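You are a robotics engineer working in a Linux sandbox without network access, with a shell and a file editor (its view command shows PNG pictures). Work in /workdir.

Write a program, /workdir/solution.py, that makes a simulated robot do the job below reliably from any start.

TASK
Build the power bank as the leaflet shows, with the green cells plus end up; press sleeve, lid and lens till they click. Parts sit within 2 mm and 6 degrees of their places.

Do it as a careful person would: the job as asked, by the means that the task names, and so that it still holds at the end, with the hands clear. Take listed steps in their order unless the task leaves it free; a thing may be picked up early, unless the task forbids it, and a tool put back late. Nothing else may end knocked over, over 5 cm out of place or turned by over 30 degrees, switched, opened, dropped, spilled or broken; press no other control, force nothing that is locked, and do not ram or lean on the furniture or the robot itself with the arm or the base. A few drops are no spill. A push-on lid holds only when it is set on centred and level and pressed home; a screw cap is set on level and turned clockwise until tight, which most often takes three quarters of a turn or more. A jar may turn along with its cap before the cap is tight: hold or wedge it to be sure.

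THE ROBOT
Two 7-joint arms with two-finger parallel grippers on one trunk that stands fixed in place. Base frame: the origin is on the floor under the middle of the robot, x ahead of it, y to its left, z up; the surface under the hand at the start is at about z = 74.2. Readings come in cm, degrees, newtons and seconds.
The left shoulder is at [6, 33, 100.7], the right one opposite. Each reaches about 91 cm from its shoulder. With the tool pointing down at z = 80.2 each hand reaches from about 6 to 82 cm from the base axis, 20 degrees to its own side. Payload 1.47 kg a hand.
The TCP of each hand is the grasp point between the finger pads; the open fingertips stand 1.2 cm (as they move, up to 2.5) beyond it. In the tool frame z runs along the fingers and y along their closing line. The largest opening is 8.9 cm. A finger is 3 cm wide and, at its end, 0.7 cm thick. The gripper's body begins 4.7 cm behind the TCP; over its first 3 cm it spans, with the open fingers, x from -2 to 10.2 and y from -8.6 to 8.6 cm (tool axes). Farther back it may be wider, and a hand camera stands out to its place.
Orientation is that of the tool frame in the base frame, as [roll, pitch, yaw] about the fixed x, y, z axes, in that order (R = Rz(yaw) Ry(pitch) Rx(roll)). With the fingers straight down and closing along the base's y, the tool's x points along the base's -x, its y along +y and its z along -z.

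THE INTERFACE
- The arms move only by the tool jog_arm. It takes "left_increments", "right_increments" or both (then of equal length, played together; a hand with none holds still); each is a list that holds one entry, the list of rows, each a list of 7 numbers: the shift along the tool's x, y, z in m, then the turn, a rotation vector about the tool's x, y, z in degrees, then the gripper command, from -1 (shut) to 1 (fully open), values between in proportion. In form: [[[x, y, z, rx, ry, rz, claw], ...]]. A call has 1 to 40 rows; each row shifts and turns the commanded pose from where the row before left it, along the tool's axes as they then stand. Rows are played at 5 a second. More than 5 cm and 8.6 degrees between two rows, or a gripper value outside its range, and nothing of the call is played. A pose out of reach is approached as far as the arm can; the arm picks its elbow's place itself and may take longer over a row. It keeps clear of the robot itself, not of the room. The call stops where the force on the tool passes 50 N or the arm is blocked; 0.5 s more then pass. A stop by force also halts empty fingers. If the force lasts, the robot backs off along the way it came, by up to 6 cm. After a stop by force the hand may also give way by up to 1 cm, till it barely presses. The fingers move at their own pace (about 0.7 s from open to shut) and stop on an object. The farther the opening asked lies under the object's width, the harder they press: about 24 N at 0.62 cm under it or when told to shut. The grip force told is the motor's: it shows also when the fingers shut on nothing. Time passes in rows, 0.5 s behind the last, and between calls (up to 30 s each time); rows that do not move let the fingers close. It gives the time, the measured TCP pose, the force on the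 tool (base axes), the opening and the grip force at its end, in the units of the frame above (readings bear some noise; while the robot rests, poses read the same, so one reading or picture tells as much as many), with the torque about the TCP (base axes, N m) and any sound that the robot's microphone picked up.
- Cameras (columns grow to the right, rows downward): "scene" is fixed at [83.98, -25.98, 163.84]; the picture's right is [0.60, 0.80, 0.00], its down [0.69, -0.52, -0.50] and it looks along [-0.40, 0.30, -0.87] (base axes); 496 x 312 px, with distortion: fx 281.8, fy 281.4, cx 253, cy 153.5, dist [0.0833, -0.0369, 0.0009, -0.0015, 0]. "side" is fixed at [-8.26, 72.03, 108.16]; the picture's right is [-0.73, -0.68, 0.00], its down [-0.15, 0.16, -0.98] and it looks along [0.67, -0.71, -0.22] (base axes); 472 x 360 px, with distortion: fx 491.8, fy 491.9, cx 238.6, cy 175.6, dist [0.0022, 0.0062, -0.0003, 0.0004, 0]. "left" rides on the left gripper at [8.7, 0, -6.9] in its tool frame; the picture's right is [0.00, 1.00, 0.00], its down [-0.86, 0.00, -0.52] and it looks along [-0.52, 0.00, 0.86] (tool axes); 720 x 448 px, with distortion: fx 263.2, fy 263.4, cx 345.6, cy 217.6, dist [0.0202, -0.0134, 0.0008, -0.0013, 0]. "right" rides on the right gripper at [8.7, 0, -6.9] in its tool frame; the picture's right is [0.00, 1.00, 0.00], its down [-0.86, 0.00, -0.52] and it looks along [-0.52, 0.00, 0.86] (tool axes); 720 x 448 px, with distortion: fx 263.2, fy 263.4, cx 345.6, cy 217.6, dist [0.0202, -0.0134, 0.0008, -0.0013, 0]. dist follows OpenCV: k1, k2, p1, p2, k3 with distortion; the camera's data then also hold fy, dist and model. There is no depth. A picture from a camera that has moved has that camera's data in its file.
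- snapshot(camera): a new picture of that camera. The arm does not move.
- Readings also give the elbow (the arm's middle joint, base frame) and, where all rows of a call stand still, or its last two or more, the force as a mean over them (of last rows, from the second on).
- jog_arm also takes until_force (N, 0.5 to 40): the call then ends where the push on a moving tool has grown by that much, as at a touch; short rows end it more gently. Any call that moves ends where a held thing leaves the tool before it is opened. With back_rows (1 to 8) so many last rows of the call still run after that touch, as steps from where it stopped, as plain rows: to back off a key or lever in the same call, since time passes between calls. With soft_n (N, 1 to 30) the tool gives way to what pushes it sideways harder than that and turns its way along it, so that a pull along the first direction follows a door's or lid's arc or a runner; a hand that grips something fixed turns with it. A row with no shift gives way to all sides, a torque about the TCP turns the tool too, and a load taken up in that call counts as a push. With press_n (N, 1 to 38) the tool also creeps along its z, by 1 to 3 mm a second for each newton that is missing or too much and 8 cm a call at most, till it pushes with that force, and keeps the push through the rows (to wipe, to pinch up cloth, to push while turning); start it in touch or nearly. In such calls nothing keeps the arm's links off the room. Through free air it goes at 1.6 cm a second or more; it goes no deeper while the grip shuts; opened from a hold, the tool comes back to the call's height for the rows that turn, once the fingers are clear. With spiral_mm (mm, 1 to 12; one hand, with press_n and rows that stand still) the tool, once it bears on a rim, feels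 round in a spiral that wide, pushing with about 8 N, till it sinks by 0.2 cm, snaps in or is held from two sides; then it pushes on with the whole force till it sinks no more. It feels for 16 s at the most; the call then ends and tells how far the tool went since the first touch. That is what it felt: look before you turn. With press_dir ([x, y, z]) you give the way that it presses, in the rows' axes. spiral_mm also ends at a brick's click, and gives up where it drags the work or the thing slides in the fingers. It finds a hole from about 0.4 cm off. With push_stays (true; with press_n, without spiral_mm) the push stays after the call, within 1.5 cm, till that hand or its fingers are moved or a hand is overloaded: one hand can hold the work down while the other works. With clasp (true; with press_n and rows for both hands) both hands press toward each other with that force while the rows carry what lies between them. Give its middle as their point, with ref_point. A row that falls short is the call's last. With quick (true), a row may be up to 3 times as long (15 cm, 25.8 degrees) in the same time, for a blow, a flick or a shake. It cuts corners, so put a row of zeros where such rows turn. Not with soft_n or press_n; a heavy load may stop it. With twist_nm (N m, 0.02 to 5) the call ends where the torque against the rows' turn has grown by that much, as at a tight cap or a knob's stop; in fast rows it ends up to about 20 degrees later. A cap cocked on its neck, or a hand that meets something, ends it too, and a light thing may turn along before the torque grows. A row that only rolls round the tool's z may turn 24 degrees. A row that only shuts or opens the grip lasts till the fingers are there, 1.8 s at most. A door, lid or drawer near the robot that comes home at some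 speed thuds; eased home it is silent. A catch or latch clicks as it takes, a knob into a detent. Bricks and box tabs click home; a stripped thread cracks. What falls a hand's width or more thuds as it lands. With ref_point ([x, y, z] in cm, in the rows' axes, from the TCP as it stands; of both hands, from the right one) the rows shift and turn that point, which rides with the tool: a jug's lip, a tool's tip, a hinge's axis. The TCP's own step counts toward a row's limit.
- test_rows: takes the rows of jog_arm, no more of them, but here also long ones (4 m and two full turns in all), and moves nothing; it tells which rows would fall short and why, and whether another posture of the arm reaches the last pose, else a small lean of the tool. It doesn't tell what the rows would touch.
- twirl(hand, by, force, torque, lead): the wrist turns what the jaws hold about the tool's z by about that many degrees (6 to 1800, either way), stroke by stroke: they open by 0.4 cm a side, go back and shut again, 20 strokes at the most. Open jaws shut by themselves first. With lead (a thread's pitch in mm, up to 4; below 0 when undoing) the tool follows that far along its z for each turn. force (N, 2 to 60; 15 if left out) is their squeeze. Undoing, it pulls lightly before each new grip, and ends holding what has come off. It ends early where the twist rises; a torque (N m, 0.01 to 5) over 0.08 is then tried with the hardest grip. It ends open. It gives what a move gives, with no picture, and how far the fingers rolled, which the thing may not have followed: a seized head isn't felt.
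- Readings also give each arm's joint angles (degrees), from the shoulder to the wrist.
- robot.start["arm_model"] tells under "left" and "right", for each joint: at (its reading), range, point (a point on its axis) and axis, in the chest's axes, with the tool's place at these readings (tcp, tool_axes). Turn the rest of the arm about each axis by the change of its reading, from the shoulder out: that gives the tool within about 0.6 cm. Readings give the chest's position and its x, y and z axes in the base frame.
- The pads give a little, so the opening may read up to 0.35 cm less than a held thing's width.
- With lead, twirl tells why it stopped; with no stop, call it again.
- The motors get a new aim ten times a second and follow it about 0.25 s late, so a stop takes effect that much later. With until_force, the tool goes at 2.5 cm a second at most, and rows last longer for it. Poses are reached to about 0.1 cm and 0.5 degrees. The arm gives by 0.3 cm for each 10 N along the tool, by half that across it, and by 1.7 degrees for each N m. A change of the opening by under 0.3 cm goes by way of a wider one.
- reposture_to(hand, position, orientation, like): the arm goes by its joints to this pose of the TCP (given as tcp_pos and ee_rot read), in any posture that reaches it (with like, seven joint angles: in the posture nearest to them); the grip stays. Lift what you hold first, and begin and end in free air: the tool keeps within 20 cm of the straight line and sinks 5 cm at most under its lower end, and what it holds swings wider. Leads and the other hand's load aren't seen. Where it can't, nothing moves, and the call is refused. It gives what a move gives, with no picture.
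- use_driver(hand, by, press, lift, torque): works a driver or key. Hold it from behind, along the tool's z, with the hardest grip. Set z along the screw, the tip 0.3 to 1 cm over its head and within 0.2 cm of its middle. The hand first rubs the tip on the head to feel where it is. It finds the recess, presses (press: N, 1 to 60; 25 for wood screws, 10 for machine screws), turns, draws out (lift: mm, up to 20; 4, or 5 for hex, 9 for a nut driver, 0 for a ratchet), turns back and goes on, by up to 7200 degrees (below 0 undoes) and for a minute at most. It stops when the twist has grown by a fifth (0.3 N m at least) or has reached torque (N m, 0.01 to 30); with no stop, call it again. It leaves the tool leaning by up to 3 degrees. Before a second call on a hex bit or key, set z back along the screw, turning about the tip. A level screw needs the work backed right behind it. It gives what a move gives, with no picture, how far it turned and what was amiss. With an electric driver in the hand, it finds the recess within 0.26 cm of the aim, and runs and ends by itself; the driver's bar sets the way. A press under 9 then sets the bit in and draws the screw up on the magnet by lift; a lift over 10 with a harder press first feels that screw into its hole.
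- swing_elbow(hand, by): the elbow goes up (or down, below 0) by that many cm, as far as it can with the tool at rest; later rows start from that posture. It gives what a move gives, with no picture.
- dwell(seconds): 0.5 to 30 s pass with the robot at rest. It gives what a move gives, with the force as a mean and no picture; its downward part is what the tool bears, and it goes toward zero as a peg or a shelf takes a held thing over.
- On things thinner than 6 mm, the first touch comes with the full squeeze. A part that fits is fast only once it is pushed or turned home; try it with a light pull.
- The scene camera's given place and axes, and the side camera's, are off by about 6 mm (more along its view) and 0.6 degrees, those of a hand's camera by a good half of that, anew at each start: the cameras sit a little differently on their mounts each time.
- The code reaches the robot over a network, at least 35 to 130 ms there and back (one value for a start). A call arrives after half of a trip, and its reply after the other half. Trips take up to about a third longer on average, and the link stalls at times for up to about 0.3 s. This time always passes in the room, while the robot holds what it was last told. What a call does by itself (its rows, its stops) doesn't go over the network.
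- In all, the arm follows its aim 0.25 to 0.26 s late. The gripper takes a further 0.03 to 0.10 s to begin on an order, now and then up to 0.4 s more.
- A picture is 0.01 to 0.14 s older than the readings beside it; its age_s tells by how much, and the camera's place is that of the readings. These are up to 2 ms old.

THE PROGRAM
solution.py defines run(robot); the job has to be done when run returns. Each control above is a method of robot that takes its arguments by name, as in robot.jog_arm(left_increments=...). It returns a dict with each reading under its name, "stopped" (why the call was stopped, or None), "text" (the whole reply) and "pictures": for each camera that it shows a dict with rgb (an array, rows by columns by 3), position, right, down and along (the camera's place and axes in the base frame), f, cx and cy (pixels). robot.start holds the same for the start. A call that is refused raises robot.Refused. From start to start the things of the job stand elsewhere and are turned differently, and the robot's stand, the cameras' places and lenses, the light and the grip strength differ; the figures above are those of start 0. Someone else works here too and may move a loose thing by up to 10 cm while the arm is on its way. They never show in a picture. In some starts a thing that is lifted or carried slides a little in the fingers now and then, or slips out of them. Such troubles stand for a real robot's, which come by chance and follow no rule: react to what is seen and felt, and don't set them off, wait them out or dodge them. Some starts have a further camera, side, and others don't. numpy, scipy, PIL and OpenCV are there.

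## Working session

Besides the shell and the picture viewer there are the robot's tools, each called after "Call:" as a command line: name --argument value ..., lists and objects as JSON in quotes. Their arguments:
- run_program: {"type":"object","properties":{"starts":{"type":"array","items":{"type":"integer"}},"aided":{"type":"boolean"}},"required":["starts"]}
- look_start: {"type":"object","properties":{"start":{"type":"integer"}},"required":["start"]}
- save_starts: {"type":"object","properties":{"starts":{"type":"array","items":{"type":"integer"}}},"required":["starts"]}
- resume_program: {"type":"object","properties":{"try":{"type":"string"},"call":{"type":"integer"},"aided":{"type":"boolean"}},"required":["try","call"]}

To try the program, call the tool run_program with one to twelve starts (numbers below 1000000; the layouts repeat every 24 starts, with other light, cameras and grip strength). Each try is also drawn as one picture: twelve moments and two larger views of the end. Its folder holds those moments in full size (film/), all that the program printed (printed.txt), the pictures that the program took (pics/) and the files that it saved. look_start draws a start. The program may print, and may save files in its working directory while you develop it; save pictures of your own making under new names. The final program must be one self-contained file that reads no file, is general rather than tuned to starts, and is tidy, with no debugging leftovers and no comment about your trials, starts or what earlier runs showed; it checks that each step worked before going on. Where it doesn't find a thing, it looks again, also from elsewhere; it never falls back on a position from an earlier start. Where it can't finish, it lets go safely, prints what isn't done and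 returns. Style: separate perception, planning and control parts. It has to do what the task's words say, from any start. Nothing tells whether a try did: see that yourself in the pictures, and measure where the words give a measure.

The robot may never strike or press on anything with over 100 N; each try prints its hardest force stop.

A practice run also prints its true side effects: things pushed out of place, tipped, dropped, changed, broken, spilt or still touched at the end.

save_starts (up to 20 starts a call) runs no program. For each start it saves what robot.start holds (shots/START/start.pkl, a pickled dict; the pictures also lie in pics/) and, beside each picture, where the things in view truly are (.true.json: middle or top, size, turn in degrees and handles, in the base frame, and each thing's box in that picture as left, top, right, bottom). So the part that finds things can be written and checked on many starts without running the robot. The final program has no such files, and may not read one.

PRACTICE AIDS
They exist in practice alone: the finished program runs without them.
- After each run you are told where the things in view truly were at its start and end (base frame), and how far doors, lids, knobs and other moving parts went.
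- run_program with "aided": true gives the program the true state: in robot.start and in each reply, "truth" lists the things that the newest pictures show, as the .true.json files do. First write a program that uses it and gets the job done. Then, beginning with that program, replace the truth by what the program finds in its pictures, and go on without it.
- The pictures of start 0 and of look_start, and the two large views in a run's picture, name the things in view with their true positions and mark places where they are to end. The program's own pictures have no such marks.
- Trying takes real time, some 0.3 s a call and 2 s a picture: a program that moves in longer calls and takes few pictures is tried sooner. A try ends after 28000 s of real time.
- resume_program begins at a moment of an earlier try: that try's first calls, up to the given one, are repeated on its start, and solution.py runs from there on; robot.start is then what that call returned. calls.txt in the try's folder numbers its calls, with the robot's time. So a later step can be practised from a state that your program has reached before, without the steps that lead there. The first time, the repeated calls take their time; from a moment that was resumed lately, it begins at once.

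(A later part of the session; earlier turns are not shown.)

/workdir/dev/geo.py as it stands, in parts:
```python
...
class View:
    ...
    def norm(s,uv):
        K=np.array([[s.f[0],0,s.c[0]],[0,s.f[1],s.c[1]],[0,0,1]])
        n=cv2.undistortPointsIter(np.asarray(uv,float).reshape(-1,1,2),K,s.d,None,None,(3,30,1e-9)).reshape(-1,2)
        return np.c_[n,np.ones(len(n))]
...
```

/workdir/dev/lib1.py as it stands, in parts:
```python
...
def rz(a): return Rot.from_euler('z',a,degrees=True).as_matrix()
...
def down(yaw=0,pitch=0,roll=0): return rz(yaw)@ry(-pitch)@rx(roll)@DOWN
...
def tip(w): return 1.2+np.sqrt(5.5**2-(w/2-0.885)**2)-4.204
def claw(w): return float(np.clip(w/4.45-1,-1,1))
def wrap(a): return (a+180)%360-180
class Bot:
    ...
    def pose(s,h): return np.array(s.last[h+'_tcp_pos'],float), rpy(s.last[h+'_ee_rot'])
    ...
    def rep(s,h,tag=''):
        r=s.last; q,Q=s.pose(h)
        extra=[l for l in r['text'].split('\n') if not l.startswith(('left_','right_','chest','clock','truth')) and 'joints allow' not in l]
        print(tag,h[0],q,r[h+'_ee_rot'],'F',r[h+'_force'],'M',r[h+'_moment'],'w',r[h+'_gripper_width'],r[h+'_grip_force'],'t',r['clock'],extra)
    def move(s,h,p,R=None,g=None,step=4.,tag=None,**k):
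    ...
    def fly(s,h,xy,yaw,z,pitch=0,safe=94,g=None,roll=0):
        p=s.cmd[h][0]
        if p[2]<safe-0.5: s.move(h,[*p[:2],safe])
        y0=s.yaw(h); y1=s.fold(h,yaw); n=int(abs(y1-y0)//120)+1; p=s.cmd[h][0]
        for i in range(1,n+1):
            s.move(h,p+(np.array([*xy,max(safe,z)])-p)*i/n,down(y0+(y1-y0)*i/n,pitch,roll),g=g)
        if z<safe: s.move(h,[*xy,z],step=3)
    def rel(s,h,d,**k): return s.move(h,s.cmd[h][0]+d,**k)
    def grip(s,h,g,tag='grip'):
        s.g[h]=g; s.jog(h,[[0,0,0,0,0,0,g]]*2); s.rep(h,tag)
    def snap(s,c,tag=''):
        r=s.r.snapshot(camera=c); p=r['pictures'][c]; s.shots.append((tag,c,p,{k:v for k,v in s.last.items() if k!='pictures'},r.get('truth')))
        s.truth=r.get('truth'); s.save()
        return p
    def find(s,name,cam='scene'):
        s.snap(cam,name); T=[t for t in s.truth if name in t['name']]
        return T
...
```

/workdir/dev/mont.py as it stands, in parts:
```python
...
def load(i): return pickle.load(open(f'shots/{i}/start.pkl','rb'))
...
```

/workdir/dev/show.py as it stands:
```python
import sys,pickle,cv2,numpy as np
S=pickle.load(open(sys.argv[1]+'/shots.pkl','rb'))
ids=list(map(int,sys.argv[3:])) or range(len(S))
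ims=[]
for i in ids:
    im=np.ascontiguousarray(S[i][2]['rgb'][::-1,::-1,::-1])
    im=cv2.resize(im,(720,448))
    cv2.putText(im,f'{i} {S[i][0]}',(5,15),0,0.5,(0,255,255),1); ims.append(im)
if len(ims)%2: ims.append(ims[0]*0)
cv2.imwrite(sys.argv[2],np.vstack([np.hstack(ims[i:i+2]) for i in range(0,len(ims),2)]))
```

Call:
resume_program --try "009_start0" --call 110 --aided true

```text
start 0: the program ran to its end; ended at 211 s after 36 calls; force stops 0; side effects: pb sleeve is still touched; picture: runs/010_start0/film.png
truly, at the start (base frame, cm): power bank foot middle [38.9, 12.3, 76.0], turned 82.0 degrees; green cell middle [60.4, 30.2, 77.4], turned -48.0 degrees; green cell middle [38.8, 28.2, 77.4], turned 45.0 degrees; green cell middle [40.8, -4.2, 77.4], turned -129.0 degrees; green cell middle [58.9, 26.4, 77.4], turned 90.0 degrees; green cell middle [66.0, 18.5, 77.4], turned -149.0 degrees; green cell middle [56.7, -14.2, 77.4], turned -176.0 degrees; yellow contact cap middle [61.3, 9.6, 74.9], turned 73.0 degrees; green charger board middle [53.4, -21.6, 74.8], turned -118.0 degrees; blue sleeve middle [37.0, -12.4, 78.0], turned -7.0 degrees; white top lid middle [65.4, -19.3, 74.7], turned -100.0 degrees; orange torch lens middle [51.3, -4.2, 74.9], turned -53.0 degrees; rusty cell middle [49.1, 18.1, 77.9], turned -90.0 degrees; rusty cell middle [53.9, 22.9, 77.9], turned -90.0 degrees; cell rack middle [51.5, 20.5, 75.3], turned -90.0 degrees; cross screwdriver middle [49.5, 40.0, 75.5], turned 0.0 degrees
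truly, at the end (base frame, cm): power bank foot middle [47.0, 4.0, 76.0], turned 92.0 degrees; green cell middle [45.8, 6.2, 78.2], turned -115.0 degrees; green cell middle [45.9, 4.0, 78.2], turned 46.0 degrees; green cell middle [48.0, 4.1, 78.2], turned -133.0 degrees; green cell middle [45.9, 1.7, 78.2], turned 90.0 degrees; green cell middle [47.9, 6.2, 78.2], turned -165.0 degrees; green cell middle [48.1, 1.9, 78.2], turned -168.0 degrees; yellow contact cap middle [46.9, 4.0, 81.4], turned 92.0 degrees; green charger board middle [46.9, 4.0, 82.4], turned 92.0 degrees; blue sleeve middle [47.0, 4.0, 78.8], turned 92.0 degrees; white top lid middle [65.4, -19.3, 74.7], turned -100.0 degrees; orange torch lens middle [51.3, -4.2, 74.9], turned -53.0 degrees; rusty cell middle [53.9, 22.9, 77.9], turned -90.0 degrees; rusty cell middle [49.1, 18.1, 77.9], turned -90.0 degrees; cell rack middle [51.5, 20.5, 75.3], turned -90.0 degrees; cross screwdriver middle [49.5, 40.0, 75.5], turned 0.0 degrees
[ 52.39 -21.    77.45] [-180.0, -0.2, 61.7] F [-0.1, -0.8, -0.1] M [-0.02, 0.02, 0.0] w 1.55 0.1 t 177.5 ['hardest press of base, trunk or arm so far: 36 N', 'stops so far: 1', "stopped in row 1 (right hand): the force on the tool changed by as much as was asked; the commanded pose now lies on the row's line, as far along as the tool got"]
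grip r [ 52.4  -20.99  77.47] [-180.0, -0.2, 61.7] F [0.9, 0.3, 0.0] M [0.01, -0.02, 0.03] w 0.66 23.9 t 178.7 ['hardest press of base, trunk or arm so far: 36 N', 'stops so far: 1']
board[47.9   3.94 83.5 ] r [48.02  3.98 85.23] [179.9, 0.2, -88.2] F [0.3, 0.0, 0.2] M [-0.01, 0.0, 0.0] w 0.66 24.3 t 188.5 ['hardest press of base, trunk or arm so far: 36 N', 'stops so far: 1', "stopped in row 2 (right hand): the force on the tool changed by as much as was asked; the commanded pose now lies on the row's line, as far along as the tool got"]
grip r [48.03  3.99 85.23] [179.9, 0.2, -88.2] F [-0.3, 0.0, -0.8] M [-0.01, 0.0, 0.03] w 1.43 0.2 t 189.8 ['hardest press of base, trunk or arm so far: 36 N', 'stops so far: 1']
[{'name': 'green charger board', 'centre': [46.8, 3.9, 82.4], 'size': [5.8, 3.8, 1.3], 'yaw': 92.0, 'tilt': 0, 'foot_top_z': [81.8, 83.1]}]
grip r [ 37.06 -12.3   81.11] [179.9, 0.1, -7.4] F [-0.5, 0.5, 0.2] M [-0.02, -0.01, 0.01] w 5.37 24.0 t 198.1 ['hardest press of base, trunk or arm so far: 36 N', 'stops so far: 1']
sleeve[46.8  3.9 81. ] r [46.86  3.98 81.9 ] [180.0, 0.0, 91.8] F [-0.3, 0.8, 1.3] M [-0.09, -0.1, 0.0] w 5.37 23.4 t 208.6 ['heard: snap', 'hardest press of base, trunk or arm so far: 36 N', 'stops so far: 1', "stopped in row 10 (right hand): the force on the tool changed by as much as was asked; the commanded pose now lies on the row's line, as far along as the tool got"]
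[{'name': 'power bank foot', 'centre': [46.9, 3.9, 76.0], 'size': [7.6, 5.4, 3.6], 'yaw': 92.0, 'tilt': 0, 'foot_top_z': [74.2, 77.8]}, {'name': 'blue sleeve', 'centre': [46.9, 3.9, 78.9], 'size': [7.6, 5.4, 7.7], 'yaw': 92.0, 'tilt': 0, 'foot_top_z': [75.0, 82.7]}]
sleeve[46.8  3.9 80. ] r [46.96  4.17 81.46] [-180.0, -0.4, 91.8] F [-8.1, -4.7, 25.3] M [-0.12, 0.29, 0.0] w 5.37 24.0 t 211.2 ['hardest press of base, trunk or arm so far: 36 N', 'stops so far: 1']
[{'name': 'power bank foot', 'centre': [47.0, 4.0, 76.0], 'size': [7.6, 5.4, 3.6], 'yaw': 92.0, 'tilt': 0, 'foot_top_z': [74.2, 77.8]}, {'name': 'blue sleeve', 'centre': [47.0, 4.0, 78.8], 'size': [7.6, 5.4, 7.7], 'yaw': 92.0, 'tilt': 0, 'foot_top_z': [75.0, 82.7]}]
```

```bash
cd /workdir; sed -i "s/'clock','truth'))/'clock','truth','hardest','stops so'))/; s/print(tag,h\[0\]/extra=[e[:60] for e in extra]; print(tag,h[0]/" dev/lib1.py; cat dev/lib1.py > solution.py; cat >> solution.py <<'E'
def run(robot):
    b=Bot(robot)
    h='right'
    b.rel(h,[0,0,0.7]); b.grip(h,claw(7)); b.rel(h,[0,0,6]); b.snap(h,'top')
    c=[65.4,-19.3]
    b.fly(h,c,-100,80,g=claw(6.8))
    b.move(h,[*c,74.35+tip(5.4)],until_force=4,tag='down'); b.grip(h,-1); b.snap(h,'lid held')
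    f=b.find('foot','left')[0]; F=np.array(f['centre']);Y=f['yaw']
    b.fly(h,F[:2],Y,88); b.snap('left','lid over')
    b.move(h,[*F[:2],83.5],until_force=4,tag='lid',step=1); b.snap('left','lid on'); print([t for t in b.truth if 'lid' in t['name']])
    b.move(h,[*F[:2],83.5],until_force=18,tag='lid',step=.3); b.snap('left','lid on'); print([t for t in b.truth if 'lid' in t['name']])
    b.grip(h,claw(6.8)); b.rel(h,[0,0,5]); print(b.find('lid',h))
    c=[51.3,-4.2]
    b.fly(h,c,-90,84,g=claw(3.6))
    b.move(h,[*c,74.9+tip(2.4)],until_force=4,tag='down'); b.grip(h,-1); b.snap(h,'lens held')
    f=b.find('foot','left')[0]; F=np.array(f['centre']);Y=f['yaw']
    G=F+rz(Y)@[0,0.8,0]
    b.fly(h,G[:2],Y-180,88); b.snap(h,'lens over'); b.snap('left','lens over')
    b.move(h,[*G[:2],83.5],until_force=4,tag='lens',step=1); b.snap('left','lens on'); print([t for t in b.truth if 'lens' in t['name']])
    b.move(h,[*G[:2],83.5],until_force=18,tag='lens',step=.3); b.snap('left','lens on'); print([t for t in b.truth if 'lens' in t['name']])
    b.grip(h,claw(3.6)); b.rel(h,[0,0,5]); print(b.find('lens',h))
E
```

```text
(no output)
```

Call:
resume_program --try "010_start0" --call 146 --aided true

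```text
start 0: the program ran to its end; ended at 263 s after 43 calls; force stops 0; side effects: none; picture: runs/011_start0/film.png
truly, at the start (base frame, cm): power bank foot middle [38.9, 12.3, 76.0], turned 82.0 degrees; green cell middle [60.4, 30.2, 77.4], turned -48.0 degrees; green cell middle [38.8, 28.2, 77.4], turned 45.0 degrees; green cell middle [40.8, -4.2, 77.4], turned -129.0 degrees; green cell middle [58.9, 26.4, 77.4], turned 90.0 degrees; green cell middle [66.0, 18.5, 77.4], turned -149.0 degrees; green cell middle [56.7, -14.2, 77.4], turned -176.0 degrees; yellow contact cap middle [61.3, 9.6, 74.9], turned 73.0 degrees; green charger board middle [53.4, -21.6, 74.8], turned -118.0 degrees; blue sleeve middle [37.0, -12.4, 78.0], turned -7.0 degrees; white top lid middle [65.4, -19.3, 74.7], turned -100.0 degrees; orange torch lens middle [51.3, -4.2, 74.9], turned -53.0 degrees; rusty cell middle [49.1, 18.1, 77.9], turned -90.0 degrees; rusty cell middle [53.9, 22.9, 77.9], turned -90.0 degrees; cell rack middle [51.5, 20.5, 75.3], turned -90.0 degrees; cross screwdriver middle [49.5, 40.0, 75.5], turned 0.0 degrees
truly, at the end (base frame, cm): power bank foot middle [47.0, 4.0, 76.0], turned 92.0 degrees; green cell middle [45.9, 6.2, 78.2], turned -115.0 degrees; green cell middle [46.0, 4.0, 78.2], turned 46.0 degrees; green cell middle [46.0, 1.8, 78.2], turned 90.0 degrees; green cell middle [48.0, 6.2, 78.2], turned -165.0 degrees; yellow contact cap middle [47.0, 4.0, 81.4], turned 92.0 degrees; green charger board middle [47.0, 4.0, 82.4], turned 92.0 degrees; blue sleeve middle [47.0, 4.0, 78.9], turned 92.0 degrees; white top lid middle [47.0, 4.0, 82.9], turned 92.0 degrees; orange torch lens middle [46.2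, 4.0, 83.6], turned -51.0 degrees; rusty cell middle [53.9, 22.9, 77.9], turned -90.0 degrees; rusty cell middle [49.1, 18.1, 77.9], turned -90.0 degrees; cell rack middle [51.5, 20.5, 75.3], turned -90.0 degrees; cross screwdriver middle [49.5, 40.0, 75.5], turned 0.0 degrees; blue face plate middle [49.5, 52.0, 74.6], turned 0.0 degrees; parts stand middle [43.5, -25.0, 74.8], turned -90.0 degrees
0.5, -0.1] M [0.04, 0.0, 0.02] w 6.98 0.1 t 213.7 []
OFF[46.97  4.15 87.47] r [46.95  3.94 86.57] [-179.8, -0.1, 91.8] F [0.6, -0.3, -1.5] M [0.07, 0.02, 0.01] w 6.98 0.0 t 214.7 []
down[ 65.4  -19.3   76.54] r [ 65.48 -19.39  76.74] [179.9, 0.0, 80.0] F [-0.1, 0.2, -0.5] M [0.03, 0.01, 0.0] w 6.84 0.0 t 222.9 []
grip r [ 65.45 -19.36  76.75] [179.9, -0.1, 80.0] F [0.2, 0.7, -0.5] M [-0.02, -0.01, 0.01] w 5.42 23.9 t 224.1 []
lid[47.   4.  83.5] r [47.04  4.12 85.08] [-179.9, -0.1, -88.2] F [-1.1, -0.1, 0.8] M [-0.02, 0.05, -0.04] w 5.42 23.7 t 235.4 ['stopped in row 4 (right hand): the force on the tool changed']
[{'name': 'white top lid', 'centre': [47.0, 4.0, 83.0], 'size': [7.6, 5.4, 1.0], 'yaw': 92.0, 'tilt': 0, 'foot_top_z': [82.5, 83.6]}]
lid[47.   4.  83.5] r [47.04  4.11 84.91] [-179.9, 0.0, -88.2] F [-2.0, -1.6, 1.2] M [0.0, 0.05, 0.0] w 5.42 23.9 t 237.4 ['heard: snap', 'stopped in row 6 (right hand): the force on the tool changed']
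[{'name': 'white top lid', 'centre': [47.0, 4.0, 82.9], 'size': [7.6, 5.4, 1.0], 'yaw': 92.0, 'tilt': 0, 'foot_top_z': [82.4, 83.4]}]
grip r [47.04  4.11 84.91] [-179.9, 0.0, -88.2] F [0.5, -0.4, -0.3] M [-0.01, 0.02, 0.02] w 6.84 0.1 t 238.7 []
[{'name': 'white top lid', 'centre': [47.0, 4.0, 82.9], 'size': [7.6, 5.4, 1.0], 'yaw': 92.0, 'tilt': 0, 'foot_top_z': [82.4, 83.4]}]
down[51.3  -4.2  77.39] r [51.26 -4.14 77.41] [179.8, 0.2, 89.8] F [0.2, -0.4, 0.1] M [0.0, -0.03, -0.02] w 3.62 0.0 t 251.3 []
grip r [51.25 -4.15 77.4 ] [179.8, 0.2, 89.8] F [0.4, 0.0, -0.3] M [0.0, 0.05, 0.01] w 2.35 24.5 t 252.6 []
lens[46.2   3.97 83.5 ] r [46.19  4.02 85.99] [179.8, 0.1, 91.9] F [-0.2, -0.1, 0.5] M [-0.01, -0.1, 0.03] w 2.35 24.0 t 258.7 ['heard: snap', 'stopped in row 4 (right hand): the force on the tool changed']
[{'name': 'orange torch lens', 'centre': [46.2, 4.0, 83.6], 'size': [2.4, 2.4, 1.5], 'yaw': -51.0, 'tilt': 0, 'foot_top_z': [82.8, 84.3]}]
lens[46.2   3.97 83.5 ] r [46.22  4.05 85.99] [179.8, 0.1, 91.9] F [-0.8, -1.0, 1.1] M [0.01, -0.04, -0.04] w 2.35 23.9 t 260.4 ['stopped in row 5 (right hand): the force on the tool changed']
[{'name': 'orange torch lens', 'centre': [46.3, 4.0, 83.6], 'size': [2.4, 2.4, 1.5], 'yaw': -51.0, 'tilt': 0, 'foot_top_z': [82.8, 84.3]}]
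grip r [46.18  4.03 85.97] [179.8, 0.1, 91.9] F [-0.4, -0.4, -0.4] M [0.0, -0.01, 0.0] w 3.56 0.1 t 261.7 []
[{'name': 'orange torch lens', 'centre': [46.2, 4.0, 83.6], 'size': [2.4, 2.4, 1.5], 'yaw': -51.0, 'tilt': 0, 'foot_top_z': [82.8, 84.3]}]
```

```bash
cd /workdir; python3 - <<'E'
import pickle,cv2,numpy as np
A=pickle.load(open('/workdir/runs/010_start0/shots.pkl','rb'));B=pickle.load(open('/workdir/runs/011_start0/shots.pkl','rb'))
print([(i,s[0],s[1]) for i,s in enumerate(A)]);print([(i,s[0],s[1]) for i,s in enumerate(B)])
def crop(s,z=2):
    im=s[2]['rgb'][::-1,::-1,::-1]
    im=im[50:290,255:495] if s[1]=='right' else im[130:370,255:495]
    im=cv2.resize(im,None,fx=1.5,fy=1.5,interpolation=cv2.INTER_CUBIC); cv2.putText(im,s[0],(5,15),0,0.5,(0,255,255),1); return im
L=[A[i] for i in (0,2,4,5,6,8,9)]+[B[i] for i in (0,1,3,4,6,7,9,10,13)]
L=[crop(s) for s in L]
cv2.imwrite('dev/m.png',np.vstack([np.hstack(L[i:i+4]) for i in range(0,16,4)]))
E
```

```text
[(0, 'board held', 'right'), (1, 'foot', 'left'), (2, 'board over', 'right'), (3, 'board over', 'left'), (4, 'board on', 'right'), (5, 'board', 'right'), (6, 'sleeve held', 'right'), (7, 'foot', 'left'), (8, 'sleeve over', 'right'), (9, 'sleeve over', 'left'), (10, 'sleeve on', 'left'), (11, 'sleeve pressed', 'left')]
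[(0, 'top', 'right'), (1, 'lid held', 'right'), (2, 'foot', 'left'), (3, 'lid over', 'left'), (4, 'lid on', 'left'), (5, 'lid on', 'left'), (6, 'lid', 'right'), (7, 'lens held', 'right'), (8, 'foot', 'left'), (9, 'lens over', 'right'), (10, 'lens over', 'left'), (11, 'lens on', 'left'), (12, 'lens on', 'left'), (13, 'lens', 'right')]
```

View /workdir/dev/m.png

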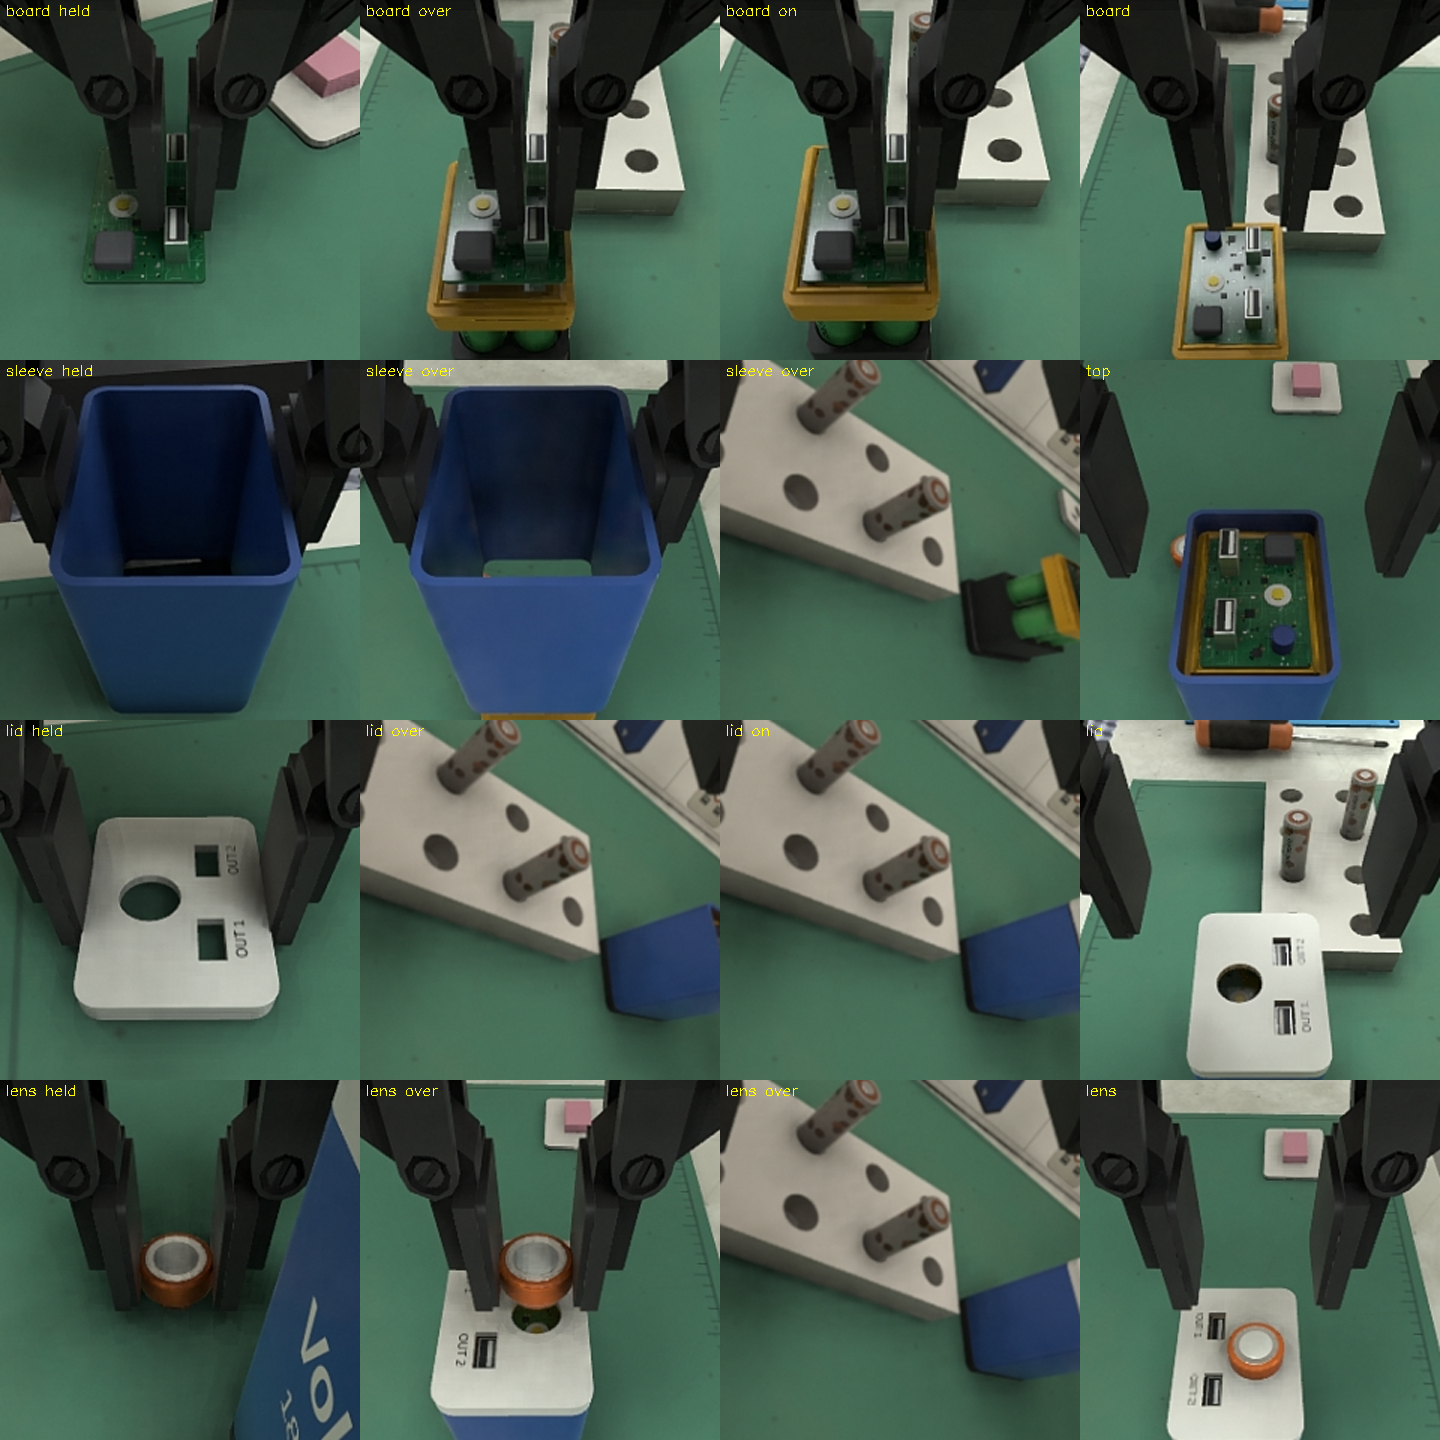

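```bash
cd /workdir; cat > dev/kin0.py <<'E'
class Chain:
    def __init__(s,m,chest):
        s.q0=np.array(m['at']); s.lim=np.array(m['range']); s.pt=np.array(m['point'])+chest; s.ax=np.array(m['axis']); s.ax/=np.linalg.norm(s.ax,axis=1)[:,None]
        s.p=np.array(m['tcp'])+chest; s.R=np.array(m['tool_axes']).T
    def fk(s,q):
        Rs=Rot.from_rotvec(s.ax*np.radians(q-s.q0)[:,None]).as_matrix()
        R=np.eye(3);t=np.zeros(3);P=[];A=[]
        for i in range(7):
            P.append(R@s.pt[i]+t);A.append(R@s.ax[i])
            t=t+R@(s.pt[i]-Rs[i]@s.pt[i]); R=R@Rs[i]
        return R@s.p+t,R@s.R,np.array(P),np.array(A)
    def ik(s,p,R,q,q3=0):
        q=np.array(q,float); q[2]=q3
        for it in range(60):
            a,B,P,A=s.fk(q)
            e=np.r_[(p-a)/30,Rot.from_matrix(R@B.T).as_rotvec()]
            if np.linalg.norm(e)<1e-4: break
            J=np.r_[np.cross(A,a-P).T/30,A.T]; J[:,2]=0
            d=J.T@np.linalg.solve(J@J.T+1e-4*np.eye(6),e); d*=min(1,0.5/np.abs(d).max())
            q+=np.degrees(d)
        q[6]=wrap(q[6]); return q,np.linalg.norm(e)
E
cat dev/lib1.py dev/kin0.py > solution.py; cat >> solution.py <<'E'
def run(robot):
    b=Bot(robot)
    K={h:Chain(robot.start['arm_model'][h],np.array(robot.start['chest position'])) for h in ('left','right')}
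    def go(h,p,R,q3=0):
        p=np.array(p,float)
        az=np.degrees(np.arctan2(p[1]-K[h].pt[0][1],p[0]-6))*(1 if h=='right' else -1)
        q,e=K[h].ik(p,R,[az,20,0,100,0,70,0],q3)
        t=b.last['clock']; t0=time.time()
        try:
            b.last=robot.reposture_to(hand=h,position=p.tolist(),orientation=Rot.from_matrix(R).as_euler('xyz',degrees=True).tolist(),like=q.tolist())
        except robot.Refused as x:
            print('refused',p,x); return
        b.cmd[h]=(p,R)
        a,B=b.pose(h); qq=np.array(b.last[h+'_joint angles'])
        print(h,p,'q',q,'dq',qq-q,'err',a-p,Rot.from_matrix(B@R.T).as_rotvec(degrees=True),'fk',K[h].fk(qq)[0]-a,'dt %.1f %.1f'%(b.last['clock']-t,time.time()-t0),b.last[h+'_elbow']); b.rep(h)
    go('right',[45,-20,97],down(-30))
    go('right',[62,-20,97],down(-90))
    go('right',[50,0,90],down(-180))
    go('right',[40,-25,90],down(-300))
    go('right',[66,-25,85],down(-20))
    go('right',[48,-12,96],down(-180))
    go('left',[48,22,100],down(30))
    b.grip('right',claw(3))
    go('left',[48,14,92],down(270,55)); b.snap('left','grip3 side')
    go('right',[48,-6,96],down(-90)); b.snap('left','grip3 face')
    b.grip('right',1); b.snap('left','open face')
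    go('right',[48,-6,96],down(-180)); b.snap('left','open side')
    b.grip('right',claw(1)); b.snap('left','side')
    go('right',[48,-6,96],down(-270)); b.snap('left','1 back')
    b.grip('right',claw(6)); b.snap('left','6 back')
E
```

```text
(no output)
```

Call:
run_program --starts '[0]' --aided true

```text
start 0: the program ran to its end; ended at 39 s after 22 calls; force stops 0; side effects: none; picture: runs/012_start0/film.png
truly, at the start (base frame, cm): power bank foot middle [38.9, 12.3, 76.0], turned 82.0 degrees; green cell middle [60.4, 30.2, 77.4], turned -48.0 degrees; green cell middle [38.8, 28.2, 77.4], turned 45.0 degrees; green cell middle [40.8, -4.2, 77.4], turned -129.0 degrees; green cell middle [58.9, 26.4, 77.4], turned 90.0 degrees; green cell middle [66.0, 18.5, 77.4], turned -149.0 degrees; green cell middle [56.7, -14.2, 77.4], turned -176.0 degrees; yellow contact cap middle [61.3, 9.6, 74.9], turned 73.0 degrees; green charger board middle [53.4, -21.6, 74.8], turned -118.0 degrees; blue sleeve middle [37.0, -12.4, 78.0], turned -7.0 degrees; white top lid middle [65.4, -19.3, 74.7], turned -100.0 degrees; orange torch lens middle [51.3, -4.2, 74.9], turned -53.0 degrees; rusty cell middle [49.1, 18.1, 77.9], turned -90.0 degrees; rusty cell middle [53.9, 22.9, 77.9], turned -90.0 degrees; cell rack middle [51.5, 20.5, 75.3], turned -90.0 degrees; cross screwdriver middle [49.5, 40.0, 75.5], turned 0.0 degrees
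truly, at the end (base frame, cm): power bank foot middle [38.9, 12.3, 76.0], turned 82.0 degrees; green cell middle [60.4, 30.2, 77.4], turned -48.0 degrees; green cell middle [38.8, 28.2, 77.4], turned 45.0 degrees; green cell middle [40.8, -4.2, 77.4], turned -129.0 degrees; green cell middle [58.9, 26.4, 77.4], turned 90.0 degrees; green cell middle [66.0, 18.5, 77.4], turned -149.0 degrees; green cell middle [56.7, -14.2, 77.4], turned -176.0 degrees; yellow contact cap middle [61.3, 9.6, 74.9], turned 73.0 degrees; green charger board middle [53.4, -21.6, 74.8], turned -118.0 degrees; blue sleeve middle [37.0, -12.4, 78.0], turned -7.0 degrees; white top lid middle [65.4, -19.3, 74.7], turned -100.0 degrees; orange torch lens middle [51.3, -4.2, 74.9], turned -53.0 degrees; rusty cell middle [49.1, 18.1, 77.9], turned -90.0 degrees; rusty cell middle [53.9, 22.9, 77.9], turned -90.0 degrees; cell rack middle [51.5, 20.5, 75.3], turned -90.0 degrees; parts stand middle [43.5, -25.0, 74.8], turned -90.0 degrees
.79, 122.41]
 r [ 66.04 -25.    85.02] [-179.8, -0.1, 160.0] F [-0.5, -0.2, -0.5] M [0.0, -0.02, 0.0] w 8.86 0.0 t 15.8 []
right [ 48. -12.  96.] q [ 26.55   0.46   0.   117.6   -0.    61.95  26.56] dq [-1.15 -0.16  1.2   0.2  -0.1  -0.35  0.24] err [ 0.   -0.02  0.01] [ 0.1 -0.3 -0.1] fk [0.03 0.05 0.02] dt 4.2 2.5 [10.91, -30.49, 130.07]
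 r [ 48.   -12.02  96.01] [-179.9, -0.3, -0.1] F [-0.1, -0.6, -0.3] M [-0.01, -0.02, 0.04] w 8.86 0.1 t 20.0 []
left [ 48.  22. 100.] q [  14.68   -7.88    0.    120.05    0.01   67.83 -135.32] dq [ 0.52  0.08 -0.5  -0.05 -0.11 -0.03  0.42] err [ 0.03 -0.02 -0.04] [0.  0.  0.3] fk [0.01 0.03 0.02] dt 1.3 0.7 [7.07, 32.57, 130.59]
 l [48.03 21.98 99.96] [180.0, 0.0, -149.7] F [-0.4, 0.4, 0.7] M [0.02, 0.06, 0.04] w 8.86 0.0 t 21.3 []
grip r [ 48.   -12.03  96.  ] [-179.9, -0.3, -0.1] F [0.4, 0.0, 0.7] M [0.03, 0.01, 0.0] w 2.96 0.0 t 22.6 []
left [48. 14. 92.] q [  2.52   3.42   0.   133.01  65.73  63.87  50.07] dq [ 3.98  0.08 -4.2  -0.01  0.37  0.33 -0.17] err [0.01 0.   0.01] [-0.3   0.11  0.14] fk [ 0.03  0.05 -0.  ] dt 4.4 2.3 [13.2, 32.39, 129.61]
 l [48.01 14.   92.01] [-179.8, 55.3, 90.3] F [0.1, -0.4, 0.4] M [0.0, -0.03, 0.01] w 8.86 0.0 t 27.0 []
right [48. -6. 96.] q [ 32.71   5.99   0.   110.94  -0.01  63.07 -57.27] dq [-6.71  0.21  7.1  -0.14 -1.09  0.03  0.97] err [0.01 0.04 0.01] [-0.2 -0.1  0. ] fk [ 0.03  0.   -0.05] dt 2.5 1.1 [13.32, -28.88, 129.43]
 r [48.01 -5.96 96.01] [179.9, 0.2, 90.0] F [0.1, 0.0, -0.7] M [0.01, 0.01, -0.01] w 2.96 0.1 t 29.5 []
grip r [47.95 -6.02 95.99] [179.9, 0.2, 89.9] F [-0.3, 0.4, -0.4] M [-0.01, -0.01, 0.01] w 8.82 0.0 t 31.0 []
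right [48. -6. 96.] q [ 32.72   5.99   0.   110.94  -0.01  63.07  32.73] dq [-3.62  0.21  3.8  -0.14 -0.49  0.03  0.57] err [ 0.02  0.06 -0.05] [-0.1  0.1 -0.1] fk [ 0.02 -0.02 -0.02] dt 2.6 1.2 [12.95, -28.59, 129.55]
 r [48.02 -5.94 95.95] [179.9, 0.1, -0.1] F [0.6, 0.2, -0.7] M [0.02, 0.0, 0.0] w 8.82 0.2 t 33.6 []
grip r [47.95 -6.01 95.96] [-180.0, 0.1, -0.1] F [-0.7, -0.3, 0.4] M [-0.02, -0.01, 0.0] w 1.0 0.1 t 35.2 []
right [48. -6. 96.] q [ 32.72   6.     0.   110.94  -0.01  63.07 122.73] dq [-0.52 -0.1   0.5   0.16  0.01 -0.17  0.07] err [ 0.   -0.06 -0.05] [ 0.1 -0.  -0.1] fk [-0.    0.04  0.04] dt 2.7 0.9 [12.7, -28.89, 129.1]
 r [48.   -6.06 95.95] [180.0, 0.1, -90.1] F [0.1, 0.5, -0.1] M [0.03, 0.0, -0.01] w 1.0 0.1 t 37.9 []
grip r [48.   -6.06 95.95] [180.0, 0.1, -90.1] F [0.0, -0.4, -0.9] M [-0.01, -0.04, 0.01] w 5.98 0.1 t 39.3 []
```

```bash
cd /workdir; grep -v '^ [lr] ' runs/012_start0/printed.txt | head -5 | cut -c1-260; python3 dev/show.py runs/012_start0 dev/m.png 1 2 3 4 5 6
```

```text
right [ 45. -20.  97.] q [  18.41  -11.1     0.    128.33   -0.     62.78 -131.58] dq [ 0.39  0.2  -0.4  -0.13  0.    0.02 -0.02] err [ 0.08 -0.03 -0.07] [ 0.05  0.09 -0.1 ] fk [-0.03  0.05  0.01] dt 1.6 0.8 [5.89, -33.25, 130.47]
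right [ 62. -20.  97.] q [ 13.05  20.3    0.    90.1   -0.    69.61 -76.94] dq [-0.65  0.2   0.9  -0.3  -0.4   0.29  0.24] err [ 0.02  0.01 -0.02] [-0.1  0.2  0.1] fk [-0.02  0.06  0.  ] dt 2.2 1.1 [20.78, -29.46, 126.5]
right [50.  0. 90.] q [ 36.85  18.8    0.   104.03  -0.01  57.17  36.87] dq [ 1.95 -0.1  -2.2   0.07  0.81 -0.07 -0.47] err [-0.04  0.    0.05] [ 0.  -0.1 -0. ] fk [ 0.07 -0.02  0.02] dt 3.0 1.5 [17.27, -24.26, 126.76]
right [ 40. -25.  90.] q [ 13.22 -18.25   0.   147.16  -0.    51.09 133.24] dq [ 0.28  0.05 -0.4  -0.06  0.    0.21 -0.04] err [-0.05 -0.06 -0.04] [ 0.01  0.22 -0.  ] fk [0.   0.01 0.03] dt 2.7 1.8 [1.9, -34.0, 130.27]
right [ 66. -25.  85.] q [   7.58   32.71    0.     91.48   -0.01   55.82 -152.41] dq [-2.08  0.19  2.6  -0.38 -1.89  0.38  1.21] err [0.04 0.   0.02] [-0.15  0.16  0.  ] fk [ 0.01 -0.04  0.02] dt 6.3 3.4 [26.14, -30.79, 122.41]
```

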